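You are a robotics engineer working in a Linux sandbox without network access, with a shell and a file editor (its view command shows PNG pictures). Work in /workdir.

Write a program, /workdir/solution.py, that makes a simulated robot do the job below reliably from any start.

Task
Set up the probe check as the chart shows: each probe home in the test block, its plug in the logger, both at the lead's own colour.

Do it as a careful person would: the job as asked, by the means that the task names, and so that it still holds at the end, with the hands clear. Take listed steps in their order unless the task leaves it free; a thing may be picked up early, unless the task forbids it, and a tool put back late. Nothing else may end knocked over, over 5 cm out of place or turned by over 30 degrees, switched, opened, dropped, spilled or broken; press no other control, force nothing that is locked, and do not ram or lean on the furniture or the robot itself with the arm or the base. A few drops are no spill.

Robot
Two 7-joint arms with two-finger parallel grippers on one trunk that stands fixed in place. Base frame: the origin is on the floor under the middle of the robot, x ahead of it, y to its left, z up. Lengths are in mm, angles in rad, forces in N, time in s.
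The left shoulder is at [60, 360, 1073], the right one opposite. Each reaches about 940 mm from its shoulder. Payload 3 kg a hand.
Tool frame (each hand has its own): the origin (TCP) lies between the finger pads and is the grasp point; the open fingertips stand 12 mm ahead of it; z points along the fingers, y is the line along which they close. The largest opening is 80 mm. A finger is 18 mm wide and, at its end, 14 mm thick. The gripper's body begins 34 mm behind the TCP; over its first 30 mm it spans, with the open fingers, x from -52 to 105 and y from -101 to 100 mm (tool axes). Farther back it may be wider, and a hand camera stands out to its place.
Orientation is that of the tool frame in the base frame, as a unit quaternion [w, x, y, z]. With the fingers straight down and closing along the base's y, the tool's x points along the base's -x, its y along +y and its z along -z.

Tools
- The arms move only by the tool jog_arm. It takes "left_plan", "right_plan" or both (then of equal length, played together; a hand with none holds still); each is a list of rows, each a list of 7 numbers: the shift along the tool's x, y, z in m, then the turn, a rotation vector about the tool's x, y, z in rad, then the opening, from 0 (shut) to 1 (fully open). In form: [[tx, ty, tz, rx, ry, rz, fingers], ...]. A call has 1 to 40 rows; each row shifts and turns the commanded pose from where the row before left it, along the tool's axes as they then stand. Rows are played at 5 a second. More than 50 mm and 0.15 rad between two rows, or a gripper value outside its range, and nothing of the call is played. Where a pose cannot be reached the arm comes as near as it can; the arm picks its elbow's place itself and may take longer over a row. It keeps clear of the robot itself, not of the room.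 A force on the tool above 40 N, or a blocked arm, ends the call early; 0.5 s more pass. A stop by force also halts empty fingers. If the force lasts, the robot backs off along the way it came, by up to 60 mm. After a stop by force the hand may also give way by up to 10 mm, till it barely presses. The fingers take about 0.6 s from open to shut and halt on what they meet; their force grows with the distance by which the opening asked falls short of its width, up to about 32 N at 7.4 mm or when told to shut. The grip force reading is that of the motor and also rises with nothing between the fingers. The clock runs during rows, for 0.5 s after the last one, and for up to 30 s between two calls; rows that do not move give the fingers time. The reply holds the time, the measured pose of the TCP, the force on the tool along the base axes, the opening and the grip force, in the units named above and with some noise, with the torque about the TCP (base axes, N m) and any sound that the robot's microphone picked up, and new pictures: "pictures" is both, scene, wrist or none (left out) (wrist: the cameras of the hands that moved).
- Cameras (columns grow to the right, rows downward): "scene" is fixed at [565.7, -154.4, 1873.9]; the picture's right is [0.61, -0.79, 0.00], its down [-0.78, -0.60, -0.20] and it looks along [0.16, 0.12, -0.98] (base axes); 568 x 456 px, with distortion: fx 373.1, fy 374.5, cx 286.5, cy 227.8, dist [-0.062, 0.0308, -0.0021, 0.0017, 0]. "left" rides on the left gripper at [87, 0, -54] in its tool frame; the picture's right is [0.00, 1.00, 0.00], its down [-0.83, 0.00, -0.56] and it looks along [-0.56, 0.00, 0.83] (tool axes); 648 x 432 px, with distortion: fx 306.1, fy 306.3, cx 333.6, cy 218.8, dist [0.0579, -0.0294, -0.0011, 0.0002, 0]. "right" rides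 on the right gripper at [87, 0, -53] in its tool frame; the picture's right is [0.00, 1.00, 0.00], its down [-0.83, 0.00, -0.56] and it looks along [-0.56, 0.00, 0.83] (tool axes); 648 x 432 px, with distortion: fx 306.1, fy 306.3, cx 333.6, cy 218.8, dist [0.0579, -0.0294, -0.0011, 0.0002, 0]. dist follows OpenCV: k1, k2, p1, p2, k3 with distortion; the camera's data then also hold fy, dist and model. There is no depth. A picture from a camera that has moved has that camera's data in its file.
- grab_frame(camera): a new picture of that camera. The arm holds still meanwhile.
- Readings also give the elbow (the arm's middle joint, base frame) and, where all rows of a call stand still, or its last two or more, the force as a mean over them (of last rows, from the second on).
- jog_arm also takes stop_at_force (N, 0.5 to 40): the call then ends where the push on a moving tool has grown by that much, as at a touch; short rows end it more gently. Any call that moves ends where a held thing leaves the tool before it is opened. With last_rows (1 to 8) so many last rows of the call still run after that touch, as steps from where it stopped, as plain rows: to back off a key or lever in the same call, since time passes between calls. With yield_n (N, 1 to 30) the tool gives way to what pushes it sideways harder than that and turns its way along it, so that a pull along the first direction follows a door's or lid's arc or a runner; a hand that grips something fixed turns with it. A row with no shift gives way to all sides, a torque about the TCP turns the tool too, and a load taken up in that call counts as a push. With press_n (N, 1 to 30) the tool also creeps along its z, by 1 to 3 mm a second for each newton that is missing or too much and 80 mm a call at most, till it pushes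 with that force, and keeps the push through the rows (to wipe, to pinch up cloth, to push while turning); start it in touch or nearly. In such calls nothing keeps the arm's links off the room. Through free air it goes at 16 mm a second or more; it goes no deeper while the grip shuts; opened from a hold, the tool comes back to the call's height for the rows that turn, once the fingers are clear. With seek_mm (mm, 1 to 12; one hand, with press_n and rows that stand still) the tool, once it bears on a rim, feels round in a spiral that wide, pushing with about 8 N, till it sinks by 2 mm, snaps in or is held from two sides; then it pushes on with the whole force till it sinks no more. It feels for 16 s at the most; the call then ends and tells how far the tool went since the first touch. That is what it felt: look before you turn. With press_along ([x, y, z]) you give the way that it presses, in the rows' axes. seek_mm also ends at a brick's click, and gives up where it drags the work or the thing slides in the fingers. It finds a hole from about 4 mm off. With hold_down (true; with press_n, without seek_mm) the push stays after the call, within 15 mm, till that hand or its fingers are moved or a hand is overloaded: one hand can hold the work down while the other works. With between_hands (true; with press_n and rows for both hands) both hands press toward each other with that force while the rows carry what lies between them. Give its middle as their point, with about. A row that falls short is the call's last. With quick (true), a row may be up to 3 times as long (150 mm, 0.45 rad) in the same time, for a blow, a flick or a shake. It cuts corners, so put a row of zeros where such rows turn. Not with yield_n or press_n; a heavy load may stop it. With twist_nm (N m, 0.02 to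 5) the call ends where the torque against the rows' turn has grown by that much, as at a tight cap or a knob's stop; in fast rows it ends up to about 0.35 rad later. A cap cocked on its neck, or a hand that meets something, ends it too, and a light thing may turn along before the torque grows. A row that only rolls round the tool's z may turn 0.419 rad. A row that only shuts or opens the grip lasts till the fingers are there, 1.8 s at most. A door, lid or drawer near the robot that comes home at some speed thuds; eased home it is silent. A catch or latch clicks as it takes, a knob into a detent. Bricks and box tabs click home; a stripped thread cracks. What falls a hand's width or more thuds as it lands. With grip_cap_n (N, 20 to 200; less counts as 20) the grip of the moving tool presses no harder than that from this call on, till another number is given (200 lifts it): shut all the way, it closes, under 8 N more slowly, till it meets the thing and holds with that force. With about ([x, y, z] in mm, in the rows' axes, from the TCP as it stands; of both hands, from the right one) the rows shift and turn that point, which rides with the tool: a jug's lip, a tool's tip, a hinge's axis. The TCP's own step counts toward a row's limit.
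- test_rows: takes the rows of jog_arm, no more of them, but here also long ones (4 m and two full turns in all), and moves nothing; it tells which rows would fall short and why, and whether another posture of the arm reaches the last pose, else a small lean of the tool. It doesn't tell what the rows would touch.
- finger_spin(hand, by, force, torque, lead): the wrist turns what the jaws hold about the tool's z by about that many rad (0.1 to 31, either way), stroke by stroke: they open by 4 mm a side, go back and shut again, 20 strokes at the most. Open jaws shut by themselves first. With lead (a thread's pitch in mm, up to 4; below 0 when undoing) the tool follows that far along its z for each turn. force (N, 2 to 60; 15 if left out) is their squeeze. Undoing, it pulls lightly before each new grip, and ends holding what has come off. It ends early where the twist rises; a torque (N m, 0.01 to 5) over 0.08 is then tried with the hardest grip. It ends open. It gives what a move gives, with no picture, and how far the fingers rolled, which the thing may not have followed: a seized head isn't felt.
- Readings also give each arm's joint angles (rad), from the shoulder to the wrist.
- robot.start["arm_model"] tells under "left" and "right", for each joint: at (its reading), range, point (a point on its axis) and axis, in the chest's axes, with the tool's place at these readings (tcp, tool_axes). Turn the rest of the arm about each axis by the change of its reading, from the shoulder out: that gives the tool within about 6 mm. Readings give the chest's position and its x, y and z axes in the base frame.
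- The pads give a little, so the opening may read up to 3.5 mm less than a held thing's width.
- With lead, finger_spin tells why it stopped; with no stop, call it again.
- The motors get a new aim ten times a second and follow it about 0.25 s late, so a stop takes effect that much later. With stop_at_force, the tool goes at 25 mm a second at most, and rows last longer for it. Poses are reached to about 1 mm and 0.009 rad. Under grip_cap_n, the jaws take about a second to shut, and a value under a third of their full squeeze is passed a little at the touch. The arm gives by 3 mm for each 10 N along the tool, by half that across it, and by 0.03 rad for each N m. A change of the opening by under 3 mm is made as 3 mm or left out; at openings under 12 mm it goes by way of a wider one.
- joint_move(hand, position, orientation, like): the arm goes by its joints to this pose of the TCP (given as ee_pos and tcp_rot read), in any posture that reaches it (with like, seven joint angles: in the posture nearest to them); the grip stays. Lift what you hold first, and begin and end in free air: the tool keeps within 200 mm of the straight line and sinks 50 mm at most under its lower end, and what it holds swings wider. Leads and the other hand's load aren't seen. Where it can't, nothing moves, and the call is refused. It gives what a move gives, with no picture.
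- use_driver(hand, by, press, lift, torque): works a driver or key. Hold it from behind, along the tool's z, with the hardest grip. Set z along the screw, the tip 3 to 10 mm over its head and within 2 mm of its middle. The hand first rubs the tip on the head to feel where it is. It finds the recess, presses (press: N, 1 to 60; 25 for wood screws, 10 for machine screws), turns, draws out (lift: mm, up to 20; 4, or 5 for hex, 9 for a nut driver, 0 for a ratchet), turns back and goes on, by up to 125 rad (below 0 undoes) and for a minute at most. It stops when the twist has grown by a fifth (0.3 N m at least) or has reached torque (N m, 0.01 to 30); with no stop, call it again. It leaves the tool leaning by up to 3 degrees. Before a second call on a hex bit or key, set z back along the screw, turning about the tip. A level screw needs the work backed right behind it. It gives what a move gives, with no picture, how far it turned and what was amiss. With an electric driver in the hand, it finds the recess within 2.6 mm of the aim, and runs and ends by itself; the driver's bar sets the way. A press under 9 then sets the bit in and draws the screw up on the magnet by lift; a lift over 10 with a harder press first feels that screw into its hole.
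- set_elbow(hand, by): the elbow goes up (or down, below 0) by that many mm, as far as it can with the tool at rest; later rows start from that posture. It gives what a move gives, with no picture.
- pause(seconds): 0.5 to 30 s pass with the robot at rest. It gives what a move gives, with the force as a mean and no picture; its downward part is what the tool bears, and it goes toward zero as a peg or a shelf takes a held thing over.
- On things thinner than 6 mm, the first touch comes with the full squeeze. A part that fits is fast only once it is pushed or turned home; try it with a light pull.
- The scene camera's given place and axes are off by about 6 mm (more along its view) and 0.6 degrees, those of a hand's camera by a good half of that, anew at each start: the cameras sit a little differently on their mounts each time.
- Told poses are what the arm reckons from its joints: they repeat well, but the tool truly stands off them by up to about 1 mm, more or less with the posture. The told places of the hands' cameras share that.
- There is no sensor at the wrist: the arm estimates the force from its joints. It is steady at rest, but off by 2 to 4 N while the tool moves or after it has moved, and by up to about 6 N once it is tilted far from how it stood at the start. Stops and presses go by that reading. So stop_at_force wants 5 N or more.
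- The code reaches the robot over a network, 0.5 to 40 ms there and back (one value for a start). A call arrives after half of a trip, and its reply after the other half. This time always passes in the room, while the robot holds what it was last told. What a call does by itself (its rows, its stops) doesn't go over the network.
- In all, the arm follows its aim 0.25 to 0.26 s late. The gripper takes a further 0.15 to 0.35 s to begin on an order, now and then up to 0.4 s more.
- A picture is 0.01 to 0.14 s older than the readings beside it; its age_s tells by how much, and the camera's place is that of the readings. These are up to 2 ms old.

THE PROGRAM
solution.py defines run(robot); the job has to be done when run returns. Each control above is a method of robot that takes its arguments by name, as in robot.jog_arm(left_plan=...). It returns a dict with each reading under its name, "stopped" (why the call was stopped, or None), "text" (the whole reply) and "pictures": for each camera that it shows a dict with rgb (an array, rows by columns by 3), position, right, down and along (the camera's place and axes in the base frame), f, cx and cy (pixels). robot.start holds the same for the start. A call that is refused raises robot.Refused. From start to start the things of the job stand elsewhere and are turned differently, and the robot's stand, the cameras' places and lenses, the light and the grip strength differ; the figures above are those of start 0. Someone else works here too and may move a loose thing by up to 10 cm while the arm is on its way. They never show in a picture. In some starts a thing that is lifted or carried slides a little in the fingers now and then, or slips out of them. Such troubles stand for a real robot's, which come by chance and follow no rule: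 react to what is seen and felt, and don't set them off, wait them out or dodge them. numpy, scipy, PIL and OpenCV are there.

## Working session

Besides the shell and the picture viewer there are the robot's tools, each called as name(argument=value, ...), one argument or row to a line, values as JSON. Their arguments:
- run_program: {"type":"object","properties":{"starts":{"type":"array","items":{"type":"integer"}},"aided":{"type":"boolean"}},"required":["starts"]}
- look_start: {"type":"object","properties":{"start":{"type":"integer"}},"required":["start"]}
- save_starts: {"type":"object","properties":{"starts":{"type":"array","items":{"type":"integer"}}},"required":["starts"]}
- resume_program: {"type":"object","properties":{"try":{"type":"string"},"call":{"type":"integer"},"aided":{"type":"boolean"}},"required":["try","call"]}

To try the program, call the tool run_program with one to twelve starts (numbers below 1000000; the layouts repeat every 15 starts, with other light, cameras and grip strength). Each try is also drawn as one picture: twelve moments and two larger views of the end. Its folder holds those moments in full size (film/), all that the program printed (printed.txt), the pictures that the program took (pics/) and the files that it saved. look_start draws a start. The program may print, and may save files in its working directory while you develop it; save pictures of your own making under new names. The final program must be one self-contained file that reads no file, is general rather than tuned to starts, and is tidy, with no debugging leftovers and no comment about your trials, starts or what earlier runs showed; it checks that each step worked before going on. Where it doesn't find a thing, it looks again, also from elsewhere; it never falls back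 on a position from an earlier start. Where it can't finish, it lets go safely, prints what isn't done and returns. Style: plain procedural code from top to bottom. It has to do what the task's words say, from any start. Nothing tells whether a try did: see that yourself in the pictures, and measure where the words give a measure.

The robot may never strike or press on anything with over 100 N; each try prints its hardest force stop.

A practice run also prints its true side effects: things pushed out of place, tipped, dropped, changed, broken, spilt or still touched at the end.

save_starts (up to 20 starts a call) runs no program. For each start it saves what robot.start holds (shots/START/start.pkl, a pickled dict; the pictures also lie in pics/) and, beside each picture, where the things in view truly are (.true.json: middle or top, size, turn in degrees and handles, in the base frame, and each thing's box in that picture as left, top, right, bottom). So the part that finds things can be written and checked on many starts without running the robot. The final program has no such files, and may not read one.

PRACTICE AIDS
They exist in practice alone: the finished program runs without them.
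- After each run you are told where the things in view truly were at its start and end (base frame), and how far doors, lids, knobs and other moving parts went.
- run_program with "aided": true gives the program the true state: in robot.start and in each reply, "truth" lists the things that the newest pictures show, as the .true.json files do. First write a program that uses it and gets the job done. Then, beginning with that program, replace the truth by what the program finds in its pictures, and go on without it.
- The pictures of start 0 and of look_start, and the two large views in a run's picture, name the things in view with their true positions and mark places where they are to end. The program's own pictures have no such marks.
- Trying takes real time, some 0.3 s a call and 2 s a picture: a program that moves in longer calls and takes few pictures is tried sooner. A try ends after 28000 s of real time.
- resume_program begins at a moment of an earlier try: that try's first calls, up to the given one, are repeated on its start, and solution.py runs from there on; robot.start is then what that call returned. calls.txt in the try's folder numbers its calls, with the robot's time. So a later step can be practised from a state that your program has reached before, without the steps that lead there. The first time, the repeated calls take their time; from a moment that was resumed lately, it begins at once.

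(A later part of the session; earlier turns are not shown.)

```bash
cd /workdir && cat dev/p3_pick.py
```

```text
# ---------------------------------------------------------------- finding an end and planning its grasp

PLAN = grid(440, 900, -520, 520, TABLE + 3, 2.0)


def note_wall(view):
    """Records how far back the table is free, before something large and white: the chart."""
    points = grid(840, 1100, -750, 750, TABLE, 2.0)
    pixels = project(view, points)
    white = (sample(view["shades"]["white"], pixels) > 0.5) & (pixels[..., 1] < 305) & ~hidden(view, points)
    white = cv2.morphologyEx(white.astype(np.uint8), cv2.MORPH_OPEN, np.ones((4, 24), np.uint8))
    white = cv2.morphologyEx(cv2.morphologyEx(white, cv2.MORPH_CLOSE, np.ones((13, 13), np.uint8)), cv2.MORPH_OPEN, np.ones((15, 15), np.uint8))
    front = np.where(white.any(0), points[white.argmax(0), 0, 0], 1100.0)
    world["wall"] = np.minimum(world["wall"], cv2.erode(front[None], np.ones((1, 21), np.uint8))[0])


def note_clutter(view, own):
    """Records where anything but the own lead lies on the table."""
    pixels = project(view, PLAN)
    free = cv2.dilate(view["shades"][own], np.ones((5, 5), np.uint8)) if own else 0.0
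    taken = 1.0 - sample(np.maximum(view["bare"], free), pixels, np.nan)
    world["clutter"] = np.where(np.isfinite(taken) & (pixels[..., 1] < 300) & ~hidden(view, PLAN), taken, world["clutter"])


def seated_pose(kind, colour):
    row = world["rows"][kind]
    return np.r_[socket_place(kind, colour) - ENDS[kind]["half"] * direction(row[3]), row[3], 0.0]


def loose_ends(view, colour):
    """The well seen ends of this lead, leaving out those that are home."""
    ends = [end for end in spot_ends(view, colour) if end["score"] > 1.0 and (end["kind"], colour) not in world["home"]]
    for kind in ENDS:
        if (kind, colour) in world["home"]:
            seat = project(view, seated_pose(kind, colour)[:3])
            size = 25 * view["f"] / np.linalg.norm(seated_pose(kind, colour)[:3] - view["position"])
            ends = [end for end in ends if np.linalg.norm(project(view, end["pose"][:3]) - seat) > size]
    return ends


def find(view, kind, colour, near):
    """The pose of a loose end of this kind, or of the piece of cord nearest to a place; or None."""
    if kind == "cord":
        return next(iter(cord_pieces(view, colour, near)), None)
    poses = {end["kind"]: end["pose"] for end in loose_ends(view, colour)[::-1]}
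    if kind in poses:
        poses[kind], _ = climb(lambda trials: end_score(view, colour, kind, trials), poses[kind], [1, 1, 0, 0.04, 0])
    world["ends"].update({(seen, colour): pose for seen, pose in poses.items()})
    return poses.get(kind)


def look_down(x, y, height, yaw=0.0, hand=None):
    """A view of the table around a place, from the hand on that side."""
    if hand is None:
        hand = "left" if y > 0 else "right"
        hand = OTHER[hand] if world["parked"][hand] and abs(y) < 120 else hand
    use(hand)
    move(hand, *route(hand, (np.clip(x, 560, 760), y, TABLE + height), (yaw, -10 * DEG, 0)))
    view = look(hand, opening=80)
    tag("search")  #DEBUG
    return view


def survey(hand, own=None):
    """Looks over this hand's side of the table, and notes the ends and the clutter there. Returns the last view."""
    best, y = {}, world["rows"]["probe"][1] + 240 * SIDE[hand]
    use(hand)
    for x, z, pitch in ((640, 230, -12), (720, 250, 2))[:1 if own else 2]:
        view = look(hand, *route(hand, (x, y, TABLE + z), (0, pitch * DEG, 0)), opening=80)
        tag("survey")  #DEBUG
        note_wall(view)
        for kind in UNITS:
            fit = fit_row(view, kind)
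            if fit and np.linalg.norm(fit[0] - world["rows"][kind]) > 5:
                note("! moved", kind, (fit[0] - world["rows"][kind]).round())  #DEBUG
                world["rows"][kind] = fit[0]
        note_clutter(view, own)
        for colour in COLOURS:
            for end in loose_ends(view, colour):
                if end["score"] > best.get((end["kind"], colour), 0):
                    best[end["kind"], colour], world["ends"][end["kind"], colour] = end["score"], end["pose"]
    return view


def likely_place(kind, colour):
    ends = world["ends"]
    return ends.get((kind, colour), ends.get(("plug", colour), ends.get(("probe", colour), seated_pose(kind, colour))))


def search_end(kind, colour):
    """Looks for an end from one place after another, beginning where it is likely to be. Returns its pose or None."""
    middle, guess = world["rows"]["probe"][1], likely_place(kind, colour)
    side = 1 if guess[1] > middle else -1
    places = [(guess[0] + 10, guess[1], 200, 0)]
    for s in (side, -side):
        places += [(620, middle + 220 * s, 230, 0), (750, middle + 260 * s, 230, 0), (580, middle + 40 * s, 200, 0),
                   (760, middle + 60 * s, 260, 0), (660, middle + 300 * s, 200, -70 * s), (660, middle + 450 * s, 260, 0)]
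    for x, y, height, yaw in places:
        pose = find(look_down(x, y, height, yaw * DEG), kind, colour, guess)
        if pose is not None:
            return pose
    return None


def hand_points(openings):
    """Points on the outside of the hand in the tool frame, for each opening; the first eight are the fingertips."""
    body = [(x, y, -35) for x in (-19, -6, 6, 19) for y in np.arange(-88, 89, 16)]
    body += [(x, y, z) for x in (-31, 31) for y in np.arange(-90, 91, 22.5) for z in (-46, -75, -110)]
    body += [(x, y, z) for x in (-18, 18) for y in (-101, 101) for z in (-45, -75, -110)]
    body += [(x, y, z) for y in (-24, 0, 24) for x, z in ((-52, -45), (-52, -81), (60, -45), (87, -43), (107, -68), (85, -95))]
    fingers = np.array([(x, s * y, z) for z, thick in ((12, 14), (-5, 19), (-22, 25)) for x in (-9, 9) for s in (-1, 1)
                        for y in (0.01, thick)])
    fingers = fingers + np.reshape(openings, (-1, 1, 1)) / 2 * np.sign(fingers) * [0, 1, 0]
    return np.concatenate([fingers, np.broadcast_to(body, (len(fingers), len(body), 3))], 1)


def obstacle_distance(points, beside=None):
    """How far each point is from the block, the logger, the chart and the ends that are home, but for one kind of them."""
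    boxes = [unit_box(kind) for kind in UNITS]
    for kind, colour in world["home"]:
        if kind != beside:
            size = np.array([ENDS[kind]["half"] + 5, ENDS[kind]["radius"], ENDS[kind]["radius"]])
            axes = row_axes(world["rows"][kind])
            boxes.append((seated_pose(kind, colour)[:3] - 5 * axes[0], axes, size))
    least = world["wall"][np.clip((points[..., 1] + 750) / 2, 0, 749).astype(int)] + 0.15 * (points[..., 2] - TABLE) - points[..., 0]
    for middle, axes, half in boxes:
        out = np.abs((points - middle) @ axes.T) - half
        least = np.minimum(least, np.linalg.norm(np.maximum(out, 0), axis=-1) + np.minimum(out.max(-1), 0))
    return least


def clearance(positions, angles, openings, beside=None):
    """The least distance from the hand to the obstacles, and from its body to the table."""
    points = positions[:, None] + hand_points(openings) @ np.swapaxes(orientation(angles), 1, 2)
    return np.minimum(obstacle_distance(points, beside).min(1), points[:, 24:, 2].min(1) - TABLE - 12)


def holding_pose(held, centre, heading, roll=0.0):
    """The hand's pose that puts the held end (middle and axis in the tool frame) level at this place and heading."""
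    axes = orientation((heading, np.arctan2(held[1][2], -held[1][0]), roll))
    axes = Rotation.from_rotvec(np.cross(axes @ held[1], direction(heading))).as_matrix() @ axes
    angles = Rotation.from_matrix(axes * [-1.0, 1.0, -1.0]).as_euler("ZYX") * [1, -1, 1]
    angles[0] = nearest_turn(angles[0], heading)
    return centre - axes @ held[0], angles


def seating_hand(kind, colour):
    """The hand on the socket's side pushes the end home; the other one steadies the block or the logger."""
    return "left" if world["order"][kind].index(colour) < 4 else "right"


def seating_roll(kind, colour, held, margin=0.0):
    """The least sideways lean with which the seating hand can put an end that is held so into its socket, or None."""
    hand, seat = seating_hand(kind, colour), seated_pose(kind, colour)
    if held[1][0] > 0 or not -2 < held[0][2] < 15:
        return None
    for roll in np.array([0, 3, -3, 6, -6]) * DEG:
        position, angles = holding_pose(held, seat[:3], seat[3], roll)
        room = clearance(position[None], angles[None], [18.0], kind)[0]
        if spare_reach(hand, position, angles) > 3 + 3 * margin and room > 0.5 + margin and angles[1] > margin * DEG:
            return roll
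    return None


def planned_hold(shift, pitch, depth=7.5):
    axis = np.array([-np.cos(pitch), 0.0, np.sin(pitch)])
    return np.array([0.0, 0.0, depth]) - shift * axis, axis


def clutter_cost(view, kind, pose, positions, angles, openings):
    """How much of other things lies where the fingers would come down, or between them and the end."""
    points = grid(pose[0] - 70, pose[0] + 70, pose[1] - 70, pose[1] + 70, pose[2] - 2, 1.0)
    local = np.abs((points - pose[:3]) @ np.array([direction(pose[3]), direction(pose[3] + np.pi / 2)]).T)
    shape = ENDS.get(kind, CORD)
    own = (local[..., 0] < shape["half"] + 12) & (local[..., 1] < shape["radius"] + 1.5)
    taken = ((sample(view["bare"], project(view, points), 1.0) < 0.5) & ~own).astype(np.uint8)
    thick = cv2.morphologyEx(taken, cv2.MORPH_OPEN, cv2.getStructuringElement(cv2.MORPH_ELLIPSE, (9, 9)))
    tips = np.array([(x, s * y, 10.0) for x in np.arange(-10, 11, 4) for s in (-1, 1) for y in np.arange(-5, 16, 2.5) + 0.01])
    sides = np.array([s for _ in range(6) for s in (-1, 1) for _ in range(9)])
    tips = tips + openings[:, None, None] / 2 * sides[:, None] * [0, 1, 0]
    spots = (positions[:, None] + tips @ np.swapaxes(orientation(angles), 1, 2) - points[0, 0])[..., [1, 0]]
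    return 25 * sample(taken.astype(np.float32), spots).mean(1) + 100 * sample(thick.astype(np.float32), spots).mean(1)


def plan_grasp(kind, colour, pose, view=None):
    """The best way to take an end or a cord that lies at this pose, or None. One that does not allow seating costs more."""
    radius, along = ENDS.get(kind, CORD)["radius"], direction(pose[3], pose[4])
    shifts = {"probe": (1.0, -3.0, 5.0, -7.0), "plug": (-2.5, -5.0, 2.0), "cord": (0.0,)}[kind]
    shift, slant, pitch, roll, turn, gap = combinations(
        shifts, np.arange(-45, 46, 15) * DEG, np.arange(-12, 25, 6) * DEG, np.arange(-8, 9, 4) * DEG, (0, np.pi), (5.0, 2.5)).T
    openings = 2 * radius / np.cos(slant) + 18 * np.tan(np.abs(slant)) + 2 * gap + 6 * (kind == "cord")
    angles = np.stack([pose[3] + slant + turn, pitch, roll], 1)
    axes, grips = orientation(angles), pose[:3] + shift[:, None] * along
    lowest = (hand_points(openings)[:, :8] @ axes[:, 2, :, None])[..., 0].min(1)
    depth = np.maximum(7.0, (1.0 - radius - lowest) / -axes[:, 2, 2])
    positions = grips - depth[:, None] * axes[:, :, 2]
    room = np.minimum(*(clearance(positions + 2 * UP - back * axes[:, :, 2], angles, openings) for back in (0, 35)))
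    cost = np.abs(pitch / DEG - 12) / 10 + (slant / DEG / 18) ** 2 + np.abs(roll / DEG) / 4 + np.abs(shift - shifts[0]) / 8
    cost += (5 - gap) / 4 + 3 * ramp(depth + radius, 16, 19) + 3 * ramp(room, 12, 2) + 1e3 * ((room < 2) | (depth + radius > 19))
    if view is not None:
        cost += clutter_cost(view, kind, pose, positions, angles, openings)
    plans, direct = [], np.zeros(len(cost), bool)
    if kind == "cord":
        cost += np.abs(roll / DEG) + np.abs(pitch / DEG) / 3
    else:
        for s, p in combinations(shifts, np.unique(pitch[pitch > 0])):
            if seating_roll(kind, colour, planned_hold(s, p), 2.5) is not None:
                direct |= (shift == s) & (pitch == p) & (turn == 0)
        cost += 14 * ~direct
    for hand in SIDE:
        angles[:, 0] = wrist_yaw(hand, positions, angles[:, 0])
        spare = spare_reach(hand, positions, angles)
        total = cost + 3 * ramp(spare, 25, 5) + 1e3 * (spare < 5) + ramp(spare, 150, 25)
        if kind != "cord" and hand != seating_hand(kind, colour):
            total += 3 if kind == "probe" else 16
        i = total.argmin()
        note("plan", hand, round(total[i], 1), "shift", shift[i], "slant", round(slant[i] / DEG), (angles[i] / DEG).round(), "open", round(openings[i]), "depth", round(depth[i], 1), "room", round(room[i]), "spare", round(spare[i]), direct[i])  #DEBUG
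        plans.append(dict(cost=total[i], hand=hand, position=positions[i], angles=angles[i].copy(), opening=openings[i],
                          grip=grips[i], pose=pose, view=view))
    plan = min(plans, key=lambda p: p["cost"])
    return plan if plan["cost"] < 1e3 else None


def held_pose(hand, held):
    position, angles = tool_pose(hand)
    centre, along = position + orientation(angles) @ held[0], orientation(angles) @ held[1]
    return np.r_[centre, np.arctan2(along[1], along[0]), np.arcsin(along[2])]


def check_hold(hand, kind, held, view):
    """The hold as the hand's own camera shows it, or None if the end is not seen there."""
    pose, share = fit_held(view, kind, held_pose(hand, held))
    position, angles = tool_pose(hand)
    seen = (pose[:3] - position) @ orientation(angles), direction(pose[3], pose[4]) @ orientation(angles)
    note("hold", seen[0], "yaw", round(seen[1][1] / DEG, 2), "pitch", round(np.arcsin(seen[1][2]) / DEG, 2), "share", round(share, 2))  #DEBUG
    world["held"] = seen  #DEBUG
    return seen if share > 0.6 and holds(hand) else None


def cords_across(view, kind, colour, pose):
    """The colours of the other leads whose cords show across the grip of the end at this pose."""
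    half = ENDS[kind]["half"] - 2
    pixels = project(view, pose[:3] + grid(-half, half, -4.5, 5, 6.0, 1.5) @ row_axes(pose))
    distinct = [other for other in COLOURS if other not in (colour, "white", "brown") and (colour, other) != ("brown", "orange")]
    return [other for other in distinct if sample(view["shades"][other], pixels).mean() > 0.05]


def crowding(view, kind, colour, pose):
    """Shifts of the end in its own axes, and for each how many square mm of other things would lie close beside it."""
    shifts, shape = grid(-70, 71, -70, 71, 0.0, 1.0), ENDS[kind]
    pixels, along, across = project(view, pose[:3] - 2 * UP + shifts @ row_axes(pose)), shifts[..., 0], np.abs(shifts[..., 1])
    own = cv2.dilate(sample(view["shades"][colour], pixels), np.ones((5, 5), np.uint8)) > 0.4
    own |= (np.abs(along) < shape["half"] + 2) & (across < shape["radius"] + 1)
    own |= (-16 < along + shape["half"]) & (along < shape["half"] + shape["pin"] + 8) & (across < np.where(along > 0, 3.5, 5.5))
    other = ((sample(view["bare"], pixels) < 0.5) & ~own).astype(np.float32)
    other = cv2.morphologyEx(other, cv2.MORPH_OPEN, np.ones((2, 2), np.uint8))
    return shifts, cv2.boxFilter(other, -1, (27, 2 * int(shape["half"]) + 19), normalize=False)


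def lift_off(hand):
    position, angles = tool_pose(hand)
    move(hand, (position - 50 * orientation(angles)[:, 2], angles), step=15)


def line_up(kind, colour, plan):
    """Looks again from close by and plans anew, till the plan stands. Returns it, or None."""
    for _ in range(3):
        if plan is None:
            break
        hand, back = plan["hand"], -orientation(plan["angles"])[:, 2]
        use(hand)
        view = look(hand, *route(hand, plan["position"] + 85 * back, plan["angles"]), opening=max(plan["opening"], 30))
        tag("hover")  #DEBUG
        pose = find(view, kind, colour, plan["grip"])
        if pose is None:
            view = look_down(plan["grip"][0] + 10, plan["grip"][1], 180, hand=hand)
            pose = find(view, kind, colour, plan["grip"])
        if pose is None:
            break
        note("hover", pose)  #DEBUG
        before, plan = plan, plan_grasp(kind, colour, pose, view)
        if plan and plan["hand"] == hand and np.linalg.norm(plan["grip"] - before["grip"]) < 25:
            return plan
    return None


def reach_down(hand, position, angles, opening):
    """Lowers the open hand along its fingers to this pose, or till it touches."""
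    back = -orientation(angles)[:, 2]
    turning = abs(tool_pose(hand)[1][0] - angles[0]) > 50 * DEG or np.linalg.norm(tool_pose(hand)[0] - position) > 120
    way = route(hand, position + 85 * back, angles) if turning else []
    move(hand, *way, (position + 60 * back, angles), opening=opening, step=30)
    move(hand, (position + 22 * back, angles), step=20, rest=2)
    move(hand, (position, angles), step=5, rest=1, stop_at_force=9)


def set_aside(kind, colour, plan):
    """Moves an end away from a cord beside it, with the fingertips too high to catch that. Returns whether it did."""
    hand, pose = plan["hand"], plan["pose"]
    shifts, crowd = crowding(plan["view"], kind, colour, pose)
    note("crowd", crowd[70, 70], cords_across(plan["view"], kind, colour, pose))  #DEBUG
    if crowd[70, 70] < 25 or pose[2] > TABLE + 15 or cords_across(plan["view"], kind, colour, pose):
        return False
    cost = cv2.GaussianBlur(crowd, (0, 0), 5) + 0.2 * np.linalg.norm(shifts, axis=2)
    cost += 1e4 * ((np.abs(shifts[..., 0] + 5) > 20) | (np.abs(shifts[..., 1]) > 45))
    shift = shifts[np.unravel_index(cost.argmin(), cost.shape)] @ row_axes(pose)
    start, angles = np.r_[plan["grip"][:2], TABLE + 16.6], plan["angles"] * [1, 0, 0]
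    places, attitudes = np.array([start, start + shift]), np.array([angles, angles])
    note("! aside", crowd[70, 70], shift.round(), cost.min().round(), clearance(places, attitudes, [plan["opening"]] * 2))  #DEBUG
    if cost.min() > 30 or min(*spare_reach(hand, places, attitudes), *clearance(places, attitudes, [plan["opening"]] * 2)) < 2:
        return False
    reach_down(hand, start, angles, plan["opening"])
    move(hand, opening=0, rest=4)
    move(hand, (start + 6 * UP, angles), (start + shift + 6 * UP, angles), (start + shift + UP, angles), step=4, stop_at_force=8)
    move(hand, opening=22, rest=3)
    lift_off(hand)
    world["ends"][kind, colour] = pose + [*shift, 0, 0]
    return True


def take(kind, colour, pose):
    """Grasps the end at this pose and lifts it, unless a cord is caught with it. Returns the hand and the hold, or None."""
    plan = line_up(kind, colour, plan_grasp(kind, colour, pose))
    if plan and set_aside(kind, colour, plan):
        plan = line_up(kind, colour, plan_grasp(kind, colour, world["ends"][kind, colour]))
    if plan is None:
        return None
    hand, pose = plan["hand"], plan["pose"]
    reach_down(hand, plan["position"], plan["angles"], plan["opening"])
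    began = world["reading"]["t"]
    on_cord = move(hand, opening=0, rest=4)["t"] - began > 4.0
    position, angles = tool_pose(hand)
    axes = orientation(angles)
    along = direction(pose[3], pose[4]) @ axes
    axis = unit(along * [1, 0, 1])
    held = ((plan["grip"] - position) @ axes * [1, 0, 1] + ((pose[:3] - plan["grip"]) @ axes @ along) * axis, axis)
    world["held"] = held  #DEBUG
    if holds(hand) and not on_cord:
        view = look(hand, (position - 20 * axes[:, 2], angles), (position - 20 * axes[:, 2] + 40 * UP, angles), step=15)
        tag("lifted")  #DEBUG
        held = (check_hold(hand, kind, held, view) if axis[0] < 0 else None) or held
        if holds(hand) and not (kind == "probe" and cords_across(view, kind, colour, held_pose(hand, held))):
            return hand, held
        if holds(hand):
            move(hand, (position - 20 * axes[:, 2], angles), (position + UP, angles), step=5, stop_at_force=8)
    note("! refused", on_cord, world["reading"][hand + "_opening"])  #DEBUG
    move(hand, opening=plan["opening"], rest=3)
    lift_off(hand)
    return None
```

```bash
cd /workdir && cat dev/p4_seat.py
```

```text
# ---------------------------------------------------------------- laying a lead out

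LAID = 35 * DEG


def hanging(hand, points, height):
    """The pose of the hand from which a lead hangs down over each point."""
    points = np.asarray(points, float)
    yaw = bearing(hand, points)
    far = ramp(np.hypot(points[..., 0] - 60.0, points[..., 1] - 360.0 * SIDE[hand]), 550, 810)
    positions = points[..., :2] + (58 - 18 * far)[..., None] * direction(yaw)[..., :2]
    return (np.concatenate([positions, np.full_like(yaw, TABLE + height)[..., None]], -1),
            np.stack(np.broadcast_arrays(yaw, (20 + 33 * far) * DEG, 0.0), -1))


def crowdedness():
    """A cost for each place on the table: for what lies about it, and for being near the table's edge."""
    taken, ahead = world["clutter"].astype(np.float32), PLAN[..., 0] - world["rows"]["probe"][0]
    thick = cv2.morphologyEx(taken, cv2.MORPH_OPEN, np.ones((4, 4), np.uint8))
    close = cv2.dilate(ramp(cv2.blur(taken, (3, 3)), 0.2, 0.4), cv2.getStructuringElement(cv2.MORPH_ELLIPSE, (15, 15)))
    cost = 12 * cv2.GaussianBlur(close, (0, 0), 6) + 15 * cv2.GaussianBlur(taken + 3 * thick, (0, 0), 12)
    return cost + 2 * ramp(ahead, -70, -120) + 100 * (ahead < -115)


def clear_spot(cost):
    """The place on the table where this cost and the crowdedness are least."""
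    cost = cost + crowdedness()
    note("spot", PLAN[np.unravel_index(cost.argmin(), cost.shape)], cost.min().round(1))  #DEBUG
    return PLAN[np.unravel_index(cost.argmin(), cost.shape)]


def waiting_ends(kind, colour):
    """The poses of the other leads' ends of this kind that are not home yet."""
    return [pose for end, pose in world["ends"].items() if end[0] == kind and end[1] != colour and end not in world["home"]]


def plug_places(colour):
    """A cost for each place for the plug: best on its socket's side, well out but within the cord's reach."""
    side, row, seat = SIDE[seating_hand("probe", colour)], world["rows"]["probe"], seated_pose("probe", colour)
    x, out, away = PLAN[..., 0] - row[0], side * (PLAN[..., 1] - row[1]), np.linalg.norm(PLAN - seat[:3] + [30, 0, 0], axis=2)
    cost = 2 * ramp(out, 220, 140) + 2 * ramp(out, 400, 100) + 8 * ramp(away + 0.25 * x, 230, 310) + 2 * ramp(away, 170, 110)
    cost += 4 * ramp(x, 10, 80) * ramp(out, 270, 200) + 100 * ((out < 60) | (away > 300))
    for probe in waiting_ends("probe", colour):
        lead = probe[:3] - np.arange(0, 151, 50)[:, None] * direction(probe[3])
        beyond, aside, _ = np.moveaxis((PLAN - lead[:, None, None]) @ row_axes([0, 0, 0, LAID * side]).T, -1, 0)
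        cost += 6 * np.max(ramp(np.abs(aside), 55, 30) * ramp(beyond, -20, 20) * ramp(beyond, 200, 160), 0)
    return cost


def probe_places(colour):
    """A cost for each place for the probe: best in front of its socket."""
    x, y, _ = np.moveaxis((PLAN - socket_place("probe", colour)) @ row_axes(world["rows"]["probe"]).T, -1, 0)
    return np.abs(y) / 40 + 3 * ramp(x, -100, -65) + 100 * ((np.abs(y) > 120) | (x > -65))


def lay_out(hand, colour):
    """Hoists the lead clear of the others by its probe and lays the plug down on its socket's side."""
    (position, angles), side = tool_pose(hand), SIDE[seating_hand("probe", colour)]
    along, beyond = direction(LAID * side), np.array([9.0, 35.0 * side, 0.0])
    spot = clear_spot(plug_places(colour) + 100 * (spare_reach(hand, *hanging(hand, PLAN + beyond, 500)) < 5))
    plug = world["ends"].get(("plug", colour), position)
    start, landing = np.array([min(plug[0], 790), plug[1]]), spot + beyond
    over = [hanging(hand, [min(start[0], 660), start[1]], 500)] if hand != seating_hand("probe", colour) else []
    legs = [(22, 0, [([*position[:2], TABLE + 130], angles), ([min(position[0], 760), position[1], TABLE + 220], angles),
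                     hanging(hand, start, 400), hanging(hand, start, 500)]),
            (20, 3, over + [hanging(hand, landing, 500)]),
            (14, 0, [hanging(hand, landing, 410), hanging(hand, landing - 90 * along, 330)]),
            (20, 0, [([*(seated_pose("probe", colour)[:2] - [80, 0]), TABLE + 150], (0, 12 * DEG, 0))])]
    for step, rest, path in legs:
        if move(hand, *path, step=step, rest=rest)["stopped"] or not holds(hand):
            return False
        if FILM: film(hand)  #DEBUG
    world["ends"]["plug", colour] = np.r_[spot[:2], TABLE + ENDS["plug"]["radius"], LAID * side, 0.0]
    return True


def resting_place(hand, kind, colour, held, cost):
    """The pose of the end, and that of the hand, that lay it where the cost is low and the seating hand can take it."""
    taker, shape, cost = seating_hand(kind, colour), ENDS[kind], (cost + crowdedness())[::3, ::3].ravel()
    order = np.argsort(cost)[:600]
    centres, options = PLAN[::3, ::3].reshape(-1, 3)[order] + (shape["radius"] - 3) * UP, []
    pitch = np.clip(np.arctan(-held[1][2] / held[1][0]), 0.0, 24 * DEG)
    for turn in np.array([0, 15, -15, 35, -35, 60, -60, 90, -90]) * DEG:
        heading = turn + (world["rows"][kind][3] if kind == "probe" else LAID * SIDE[taker])
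        angles = np.array([[wrist_yaw(hand, centres[0], heading + np.pi * (held[1][0] > 0)), pitch, 0.0]])
        positions = (centres - orientation(angles[0]) @ held[0]) * [1, 1, 0] + (TABLE + 15.5) * UP
        lying = np.minimum(spare_reach(hand, positions, angles), clearance(positions, angles, [23.0]))
        again = centres + 8 * UP, np.array([[heading, 12 * DEG, 0.0]])
        taking = np.minimum(spare_reach(taker, *again) - 15, clearance(*again, [23.0]))
        pin = centres[:, None] + np.linspace(0, shape["half"] + shape["pin"], 5)[:, None] * direction(heading) + 12 * UP
        total = cost[order] + 5 * abs(turn) + 200 * ramp(lying, 9, 0) + 50 * ramp(taking, 7, 0)
        total += 50 * ramp(obstacle_distance(pin).min(1), 10, 0)
        i = total.argmin()
        options.append((total[i], np.r_[centres[i], heading, 0.0], positions[i], angles[0]))
    note("rest", min(o[0] for o in options).round(1), min(options, key=lambda option: option[0])[1])  #DEBUG
    return min(options, key=lambda option: option[0])[1:]


def put_down(hand, kind, colour, held):
    """Lays the held end on a clear place from which it can be taken for seating. Returns its pose, or None if it is lost."""
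    cost = probe_places(colour) if kind == "probe" else plug_places(colour)
    above = PLAN[np.unravel_index(cost.argmin(), cost.shape)] + [10, 0, 150]
    use(hand)
    note_clutter(look(hand, *route(hand, above, (0, 0, 0), TABLE + 130), step=20), colour)
    tag("above")  #DEBUG
    if not holds(hand):
        return None
    pose, position, angles = resting_place(hand, kind, colour, held, cost)
    move(hand, *route(hand, position + 30 * UP, angles, TABLE + 130), step=15)
    move(hand, (position, angles), step=5, rest=1, stop_at_force=8)
    move(hand, opening=23, rest=3)
    return pose


def slack(view, colour, anchor, pinch):
    """How far from the anchor a pinched piece of cord may be carried: most of the length that is seen between the two."""
    cord = cv2.dilate(sample(view["shades"][colour], project(view, PLAN)), np.ones((5, 5), np.uint8)) > 0.4
    apart = np.linalg.norm(PLAN - pinch, axis=2)
    reached, length = np.linalg.norm((PLAN - anchor)[..., :2], axis=2) < 25, 25.0
    while apart[reached].min() > 5:
        grown = reached | cord & (cv2.dilate(reached.astype(np.uint8), np.ones((3, 3), np.uint8)) > 0)
        if grown.sum() == reached.sum():
            break
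        reached, length = grown, length + 2.0
    note("slack", length, apart[reached].min().round(), np.linalg.norm(pinch - anchor).round())  #DEBUG
    return max(np.linalg.norm(pinch - anchor) + 10, min(0.7 * length * (apart[reached].min() <= 5), 250))


def tug(kind, colour):
    """Pinches the cord near an end that cannot be found or taken, and draws it out into the open."""
    end, row = likely_place(kind, colour), world["rows"]["probe"]
    anchor = next((seated_pose(k, colour)[:3] - 30 * direction(row[3]) for k in ENDS if (k, colour) in world["home"]), None)
    for x, y in (end[:2], (end[0] - 80, end[1]), (680, row[1] + 220), (680, row[1] - 220)):
        view = look_down(x, y, 230)
        pieces = [p for p in cord_pieces(view, colour, end) if anchor is None or np.linalg.norm(p[:3] - anchor) > 70]
        plans = [plan for plan in (plan_grasp("cord", colour, piece, view) for piece in pieces[:16]) if plan]
        if plans:
            break
    else:
        return
    plan = line_up("cord", colour, min(plans, key=lambda plan: plan["cost"] + np.linalg.norm(plan["grip"] - end[:3]) / 30))
    if plan is None:
        return
    hand, pinch, angles = plan["hand"], plan["grip"], plan["angles"]
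    out = np.sign(pinch[1] - row[1]) * (PLAN[..., 1] - row[1])
    gain = np.linalg.norm(PLAN - end[:3], axis=2) - np.linalg.norm(pinch - end[:3])
    cost = 8 * ramp(gain, 150, 0) + np.linalg.norm(PLAN - pinch, axis=2) / 80 + 8 * ramp(out, 240, 140)
    cost += 100 * ((spare_reach(hand, PLAN + 20 * UP, angles) < 20) | (out < 0))
    if anchor is not None:
        cost += 1e3 * (np.linalg.norm(PLAN - anchor, axis=2) > slack(view, colour, anchor, pinch))
    spot, height = clear_spot(cost), max(TABLE + 80, pinch[2] + 40)
    reach_down(hand, plan["position"] - 2 * UP, angles, plan["opening"])
    if 0.8 < move(hand, (tool_pose(hand)[0] + 0.8 * UP, angles), opening=0, rest=4)[hand + "_opening"] < 7:
        start = plan["position"] - 25 * orientation(angles)[:, 2]
        move(hand, (start, angles), ([*start[:2], height], angles), ([*spot[:2], height], angles), (spot + 20 * UP, angles),
             step=5, stop_at_force=7)
        look(hand); tag("tugged")  #DEBUG
        world["ends"][kind, colour] = np.r_[(spot + end[:3]) / 2, 0.0, 0.0]
    move(hand, opening=20, rest=3)
    lift_off(hand)


# ---------------------------------------------------------------- pushing an end home

def bear_down(hand, kind):
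    """Presses down with the hand, and a little against the way that the ends are pushed in. Returns whether it bears."""
    world["holder"] = hand
    way = unit(-UP - 0.25 * row_axes(world["rows"][kind])[0]) @ orientation(tool_pose(hand)[1])
    return move(hand, rest=7, press_n=26, press_along=way.tolist(), hold_down=True)[hand + "_wrist_force"][2] > 15


def keep_down(kind):
    """Lets the steadying hand press again if an overload has made it let up."""
    if world["holder"] and felt(world["holder"], kind)[2] < 15:
        bear_down(world["holder"], kind)


def steady(hand, kind, colour):
    """Presses down on the block or the logger with shut fingers, leaning away from the hand at the socket."""
    side, row = SIDE[hand], world["rows"][kind]
    axes = row_axes(row)
    for apart, pitch, back in ((142, 0, 28), (150, 0, 18), (165, 0, 18), (182, 12, 18), (182, 24, 18)):
        along = min(side * (socket_place(kind, colour) - row[:3]) @ axes[1] + apart, 128)
        angles = np.array([row[3], pitch * DEG, -side * np.interp(along, [-10, 70, 128], [28, 33, 43]) * DEG])
        tips = hand_points([0.0])[0, :8] @ orientation(angles).T
        position = row[:3] + [back, side * along, UNITS[kind]["top"]] @ axes - tips[tips[:, 2] < tips[:, 2].min() + 1].mean(0)
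        if clearance((position + 10 * UP)[None], angles[None], [0.0])[0] > 7 and spare_reach(hand, position, angles) > 12:
            break
    note("steady", position, apart, pitch, back, spare_reach(hand, position, angles))  #DEBUG
    world["parked"][hand], away = False, -orientation(angles)[:, 2]
    move(hand, *route(hand, position + 80 * away, angles), (position + 10 * UP + 6 * side * axes[1], angles), opening=0, rest=1)
    move(hand, (position + 4 * UP, angles), (position - 6 * UP, angles), step=4, stop_at_force=7)
    return bear_down(hand, kind) and abs(tool_pose(hand)[0][2] - position[2]) < 5


def stand_back(hand):
    (position, angles), world["holder"] = tool_pose(hand), None
    move(hand, (position + 20 * UP, angles), (position + 20 * UP - 90 * orientation(angles)[:, 2], angles), step=20)


def before_socket(hand, kind, colour, held, depth, rise=0.0):
    """The hand's pose that puts the tip of the held end this deep into its socket."""
    seat, roll = seated_pose(kind, colour), seating_roll(kind, colour, held) or 0.0
    centre = seat[:3] + (depth - ENDS[kind]["pin"]) * direction(seat[3]) + (ENDS[kind]["aim"] + rise) * UP
    return holding_pose(held, centre, seat[3], roll)


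def tip_offset(hand, kind, colour, held):
    """Where the held end's tip is from the mouth of its socket: in, to the left, up."""
    pose = held_pose(hand, held)
    tip = pose[:3] + (ENDS[kind]["half"] + ENDS[kind]["pin"]) * direction(pose[3], pose[4])
    return row_axes(world["rows"][kind]) @ (tip - socket_place(kind, colour) - ENDS[kind]["aim"] * UP)


def shifted(hand, kind, shift):
    """The hand's present pose, shifted along the axes of the row of sockets."""
    position, angles = tool_pose(hand)
    return position + np.asarray(shift) @ row_axes(world["rows"][kind]), angles


def felt(hand, kind):
    return row_axes(world["rows"][kind]) @ world["reading"][hand + "_wrist_force"]


def see_row(hand, kind, *path, **options):
    """Moves the hand and sees anew where the sockets are. Returns the view."""
    view = look(hand, *path, **options)
    fit = fit_row(view, kind)
    note("row", fit and (fit[0] - world["rows"][kind], len(fit[1][0])))  #DEBUG
    if fit:
        world["rows"][kind] = fit[0]
    return dict(view, row_seen=bool(fit))


def sight(hand, kind, held, *path, **options):
    """Moves the held end and sees anew where the sockets are and how it is held. Returns the hold."""
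    return check_hold(hand, kind, held, see_row(hand, kind, *path, **options)) or held


def bring(hand, kind, colour, held):
    """Carries the held end to a place above and before its socket. Returns the hold.

    A plug whose cord would loop out over waiting plugs is led past its socket, so that the loop falls inwards.
    """
    high, side, socket = before_socket(hand, kind, colour, held, -30, 65), SIDE[hand], socket_place("probe", colour)
    path = route(hand, *high, TABLE + 110)
    if kind == "plug":
        path = route(hand, [socket[0] - 90, socket[1] + 40 * side, high[0][2] + 15], high[1], high[0][2] + 15)
        outer = abs(world["order"]["probe"].index(colour) - 3.5) > 2
        if outer and any(0 < side * (pose[1] - socket[1]) < 200 for pose in waiting_ends(kind, colour)):
            note("! swing")  #DEBUG
            path += [([socket[0] - ahead, socket[1] - inwards * side, high[0][2]], high[1]) for ahead, inwards in ((100, 180), (10, 120))]
    view = see_row(hand, kind, *path, high, step=22)
    tag("high")  #DEBUG
    world["located"] = view["row_seen"] or see_row(hand, kind, shifted(hand, kind, [-10, 0, 50]), step=20)["row_seen"]
    return (check_hold(hand, kind, held, view) if view["row_seen"] else None) or held


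def can_seat(hand, kind, colour, held):
    return world["located"] and holds(hand) and hand == seating_hand(kind, colour) and seating_roll(kind, colour, held) is not None


def draw_back(hand, kind, colour, held):
    """Draws the held end out of its socket; lets go of it if it will not come."""
    for tries in range(4):
        depth = tip_offset(hand, kind, colour, held)[0]
        if depth < -15 + 10 * (tries > 0) or not holds(hand):
            return
        keep_down(kind)
        if move(hand, shifted(hand, kind, [-18 - depth, 0, 0]), step=5)["stopped"]:
            see_row(hand, kind)
    move(hand, opening=18.5, rest=3)


def aim_at(hand, kind, colour, held, aim):
    """Brings the held end straight and close before its socket, by sight. Returns the hold."""
    path = [before_socket(hand, kind, colour, held, -24, rise) for rise in (25, 0)]
    path = (path if tip_offset(hand, kind, colour, held)[2] > 25 else []) + [before_socket(hand, kind, colour, held, -15)]
    close = False
    for _ in range(6):
        held = sight(hand, kind, held, *path, step=4 if close else 10)
        tag("near")  #DEBUG
        askew = np.abs(held_pose(hand, held)[3:] - [world["rows"][kind][3], 0.0]).max() / DEG
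        note("offset", tip_offset(hand, kind, colour, held), askew.round(1))  #DEBUG
        if close and askew < 1.8 or not can_seat(hand, kind, colour, held):
            break
        close = askew < 0.9
        path = [shifted(hand, kind, [-8, *aim] - tip_offset(hand, kind, colour, held)) if close
                else before_socket(hand, kind, colour, held, -12)]
    return held


def enter(hand, kind, colour, held):
    """Puts the tip of the held end into its socket. Returns whether it is in, and the hold."""
    for aim in ((0, 0), (0, 0.9), (0, -0.9), (0.9, 0), (-0.9, 0)):
        draw_back(hand, kind, colour, held)
        held = aim_at(hand, kind, colour, held, aim) if holds(hand) else held
        for depth in (-5, -2):
            if not can_seat(hand, kind, colour, held):
                return False, held
            move(hand, shifted(hand, kind, [depth, *aim] - tip_offset(hand, kind, colour, held)), rest=1)
            note("offset", tip_offset(hand, kind, colour, held))  #DEBUG
        way = ([6, *aim] - tip_offset(hand, kind, colour, held)) * [1, 0.5, 0.5]
        held = sight(hand, kind, held, shifted(hand, kind, way), step=3, stop_at_force=18)
        tag("entered")  #DEBUG
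        note("entered", tip_offset(hand, kind, colour, held))  #DEBUG
        if not holds(hand) or tip_offset(hand, kind, colour, held)[0] > 2.5:
            return holds(hand), held
    return False, held


def push(hand, kind, colour, held, limit):
    """Pushes the end on up to this force, giving way sideways, while the other hand bears down. Returns whether it snapped."""
    shape, calm = ENDS[kind], felt(hand, kind) * [kind == "probe", 0.5, 0.5]
    aside = np.array([0.0, np.clip((shape["half"] + shape["pin"]) * held_pose(hand, held)[4], -2.0, 2.0)])
    nudges = [(0.0, -1.2), (0.0, 2.4), (0.9, -1.2), (-1.8, 0.0)]
    move(hand, shifted(hand, kind, [0.0, *aside]))
    for _ in range(36):
        depth, force = tip_offset(hand, kind, colour, held)[0], felt(hand, kind) - calm
        if depth > shape["pin"] + 8 or force[0] < -limit or not holds(hand):
            break
        if depth < shape["free"] - 5.5 and force[0] < -11:
            if not nudges:
                break
            note("! catch", round(depth))  #DEBUG
            move(hand, shifted(hand, kind, [-7, 0, 0]), shifted(hand, kind, [-7, *nudges.pop(0)]), rest=1)
            continue
        keep_down(kind)
        aside = np.clip(0.12 * (force[1:] - np.clip(force[1:], -1.5, 1.5)), -0.7, 0.7)
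        step = [4.5 if depth < shape["free"] - 2 else 3.0, *aside]
        if "snap" in move(hand, shifted(hand, kind, step), step=3.2, rest=1)["text"]:
            note("pushed", tip_offset(hand, kind, colour, held))  #DEBUG
            return True
    note("not snapped", tip_offset(hand, kind, colour, held))  #DEBUG
    return False


def seat(hand, kind, colour, held):
    """Pushes the held end home while the other hand steadies the unit. Returns whether it snapped, and the hold."""
    if not steady(OTHER[hand], kind, colour):
        stand_back(OTHER[hand])
        held = sight(hand, kind, held)
        steady(OTHER[hand], kind, colour)
    snapped = tip_offset(hand, kind, colour, held)[0] > ENDS[kind]["free"] + 4 and push(hand, kind, colour, held, 22)
    for limit in (19, 22, 26):
        if snapped or not holds(hand):
            break
        entered, held = enter(hand, kind, colour, held)
        if not entered:
            break
        snapped = push(hand, kind, colour, held, limit)
        if not snapped:
            held = sight(hand, kind, held)
            tag("deep"); note("! deep", tip_offset(hand, kind, colour, held)[0].round())  #DEBUG
    if snapped:
        move(hand, opening=18.5, rest=3)
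    draw_back(hand, kind, colour, held)
    stand_back(OTHER[hand])
    return snapped, held


def view_socket(kind, colour):
    """Looks at the end's socket with the hand on its side. Returns how far the end stands out and its pose, or None."""
    hand = seating_hand(kind, colour)
    for out, rise in ((15, 55), (0, 95), (8, 75)):
        if not locate_units():
            break
        use(hand)
        position, angles = before_socket(hand, kind, colour, planned_hold(0.0, 12 * DEG), ENDS[kind]["pin"] - out, rise)
        way = route(hand, position, angles) if np.linalg.norm(tool_pose(hand)[0] - position) > 50 else [(position, angles)]
        view = see_row(hand, kind, *way, opening=50)
        tag("socket")  #DEBUG
        world["located"] = view["row_seen"]
        seen = view["row_seen"] and in_socket(view, kind, colour)
        if seen:
            return seen
    return None


def retake(kind, colour, out, pose):
    """Takes hold of an end that stands part way in its socket. Returns the hand and the hold, or None."""
    hand, behind = seating_hand(kind, colour), kind == "probe" and out > 20
    held = planned_hold(-6.5 if behind else -2.5, 12 * DEG)
    angles = np.array([pose[3], 12 * DEG + pose[4], seating_roll(kind, colour, held) or 0.0])
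    position, back = pose[:3] - orientation(angles) @ held[0], -orientation(angles)[:, 2]
    move(hand, (position + 40 * back, angles), (position + 22 * back, angles), opening=21 if behind else 18.5, step=20, rest=2)
    move(hand, (position, angles), step=5, rest=1, stop_at_force=9)
    move(hand, opening=0, rest=4)
    world["held"] = held  #DEBUG
    held = check_hold(hand, kind, held, see_row(hand, kind))
    tag("retaken")  #DEBUG
    if held and can_seat(hand, kind, colour, held):
        return hand, held
    move(hand, opening=19, rest=3)
    lift_off(hand)
    return None


# ---------------------------------------------------------------- the job

def deliver(hand, kind, colour, held):
    """Seats the held end, or else puts it down to be taken anew. Returns whether it snapped, and where it was put."""
    snapped, put = False, None
    if can_seat(hand, kind, colour, held):
        snapped, held = seat(hand, kind, colour, held)
    if holds(hand):
        put = put_down(hand, kind, colour, held)
    world["ends"][kind, colour] = np.r_[tool_pose(hand)[0], 0.0, 0.0] if put is None else put
    if world["grip"][hand] == 0:
        note("LOST", kind, colour)  #DEBUG
        move(hand, opening=18.5, rest=3)
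    lift_off(hand)
    return snapped, put


def connect(kind, colour):
    """Finds an end, takes it and seats it, trying again where a step fails. Returns whether it is home."""
    laid = any((other, colour) in world["home"] for other in ENDS)
    pose, snapped, misses = world["ends"].get((kind, colour)), False, 0
    for _ in range(10):
        if not locate_units():
            return False
        at_socket = (kind, colour) in world["ends"] and np.linalg.norm((world["ends"][kind, colour] - seated_pose(kind, colour))[:3]) < 42
        standing = view_socket(kind, colour) if at_socket else None
        if standing[0] < HOME if standing else snapped:
            return True
        if standing:
            taken = retake(kind, colour, *standing)
        else:
            pose = search_end(kind, colour) if pose is None or at_socket else pose
            taken = None if pose is None else take(kind, colour, pose)
            misses = 0 if taken else misses + 1
            if misses and (misses > 1 or pose is None or plan_grasp(kind, colour, world["ends"][kind, colour]) is None):
                tug(kind, colour)
        pose, snapped = None, False
        if taken:
            hand, held = taken
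            if not standing and not laid and held[1][0] < 0:
                laid = lay_out(hand, colour)
            if not standing and can_seat(hand, kind, colour, held):
                held = bring(hand, kind, colour, held)
            snapped, pose = deliver(hand, kind, colour, held)
    return snapped


def inspect():
    """Looks at all sockets once more, and strikes off the ends that are not home after all."""
    for hand in SIDE:
        for kind in UNITS:
            use(hand)
            position = world["rows"][kind][:3] + [-30, 60 * SIDE[hand], 130]
            view = see_row(hand, kind, *route(hand, position, (0, 0, 0)), opening=80)
            tag("after")  #DEBUG
            for colour in world["order"][kind]:
                if (kind, colour) in world["home"] and seating_hand(kind, colour) == hand:
                    standing = view["row_seen"] and in_socket(view, kind, colour)
                    standing = standing if standing and standing[0] < HOME else view_socket(kind, colour)
                    if world["located"] and (not standing or standing[0] >= HOME):
                        note("! not home", kind, colour)  #DEBUG
                        world["home"].remove((kind, colour))
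                        world["ends"][kind, colour] = seated_pose(kind, colour)


def get_ready():
    """Finds the block and the logger, calibrates both hands' cameras and finds the leads. Returns whether that worked."""
    if resumed(): return True  #DEBUG
    if not locate_units():
        return False
    for hand in SIDE:
        if not (calibrate(hand) or calibrate(hand)):
            return False
        survey(hand)
    return True


def next_probe(waiting):
    """The nearest of the waiting probes whose cord will not come to lie on another one."""
    row = world["rows"]["probe"]
    places = {c: row_axes(row) @ (world["ends"].get(("probe", c), np.full(3, 1e4))[:3] - row[:3]) for c in waiting}

    def covers_another(colour):
        socket, side = row_axes(row)[1] @ (socket_place("probe", colour) - row[:3]), SIDE[seating_hand("probe", colour)]
        others = [(place[0], side * (place[1] - socket)) for other, place in places.items() if other != colour]
        return any(out > -50 and back < -15 - 0.2 * out for back, out in others)

    return min(waiting, key=lambda colour: (covers_another(colour), places[colour][0]))


def set_up():
    """All probes first; then the plugs the other way round, so that each cord comes off the top."""
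    if not get_ready():
        return
    for _ in range(2):
        waiting = [colour for colour in COLOURS if ("probe", colour) not in world["home"]]
        while waiting and world["located"]:
            colour = next_probe(waiting)
            begin("probe", colour)  #DEBUG
            view = survey(seating_hand("probe", colour), colour)
            on_top = [other for other in cords_across(view, "probe", colour, likely_place("probe", colour)) if other in waiting]
            if on_top:
                colour = on_top[0]
                note("! rather", colour); world["job"] = ("probe", colour)  #DEBUG
                survey(seating_hand("probe", colour), colour)
            waiting.remove(colour)
            if connect("probe", colour):
                world["home"].append(("probe", colour))
        begin("survey", "")  #DEBUG
        if PROBES_ONLY: return  #DEBUG
        for hand in SIDE:
            survey(hand)
        for colour in [colour for kind, colour in reversed(world["home"]) if kind == "probe"]:
            if world["located"] and ("plug", colour) not in world["home"]:
                begin("plug", colour)  #DEBUG
                if connect("plug", colour):
                    world["home"].append(("plug", colour))
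        begin("check", "")  #DEBUG
        inspect()
        if len(world["home"]) == 2 * len(COLOURS) or not world["located"]:
            return


def let_go(hand):
    """Lowers whatever the hand still holds onto the table, opens the hand and takes it aside."""
    if holds(hand):
        use(hand)
        above = world["rows"]["probe"][:3] + [-70, 230 * SIDE[hand], 0]
        move(hand, shifted(hand, "probe", [-45, 0, 0]), *route(hand, above, (0, 12 * DEG, 0)), step=15)
        move(hand, opening=30, rest=3)
    park(hand)


def run(robot):
    world.update(robot=robot, reading=robot.start, grip={hand: 1.0 for hand in SIDE}, parked={hand: False for hand in SIDE},
                 fix={hand: np.zeros(6) for hand in SIDE}, table={}, located=False, holder=None, home=[], ends={},
                 wall=np.full(750, 1100.0), clutter=np.ones(PLAN.shape[:2]))
    try:
        set_up()
    except robot.Refused as refusal:
        print("Stopped, as a move was refused:", refusal)
    for hand in sorted(SIDE, key=holds):
        let_go(hand)
    if not world["located"]:
        print("The sockets of the test block and the logger could not be found.")
    undone = [f"{colour} {kind}" for colour in COLOURS for kind in ENDS if (kind, colour) not in world["home"]]
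    print("Not home: " + ", ".join(undone) if undone else "All probes and plugs are home.")
```

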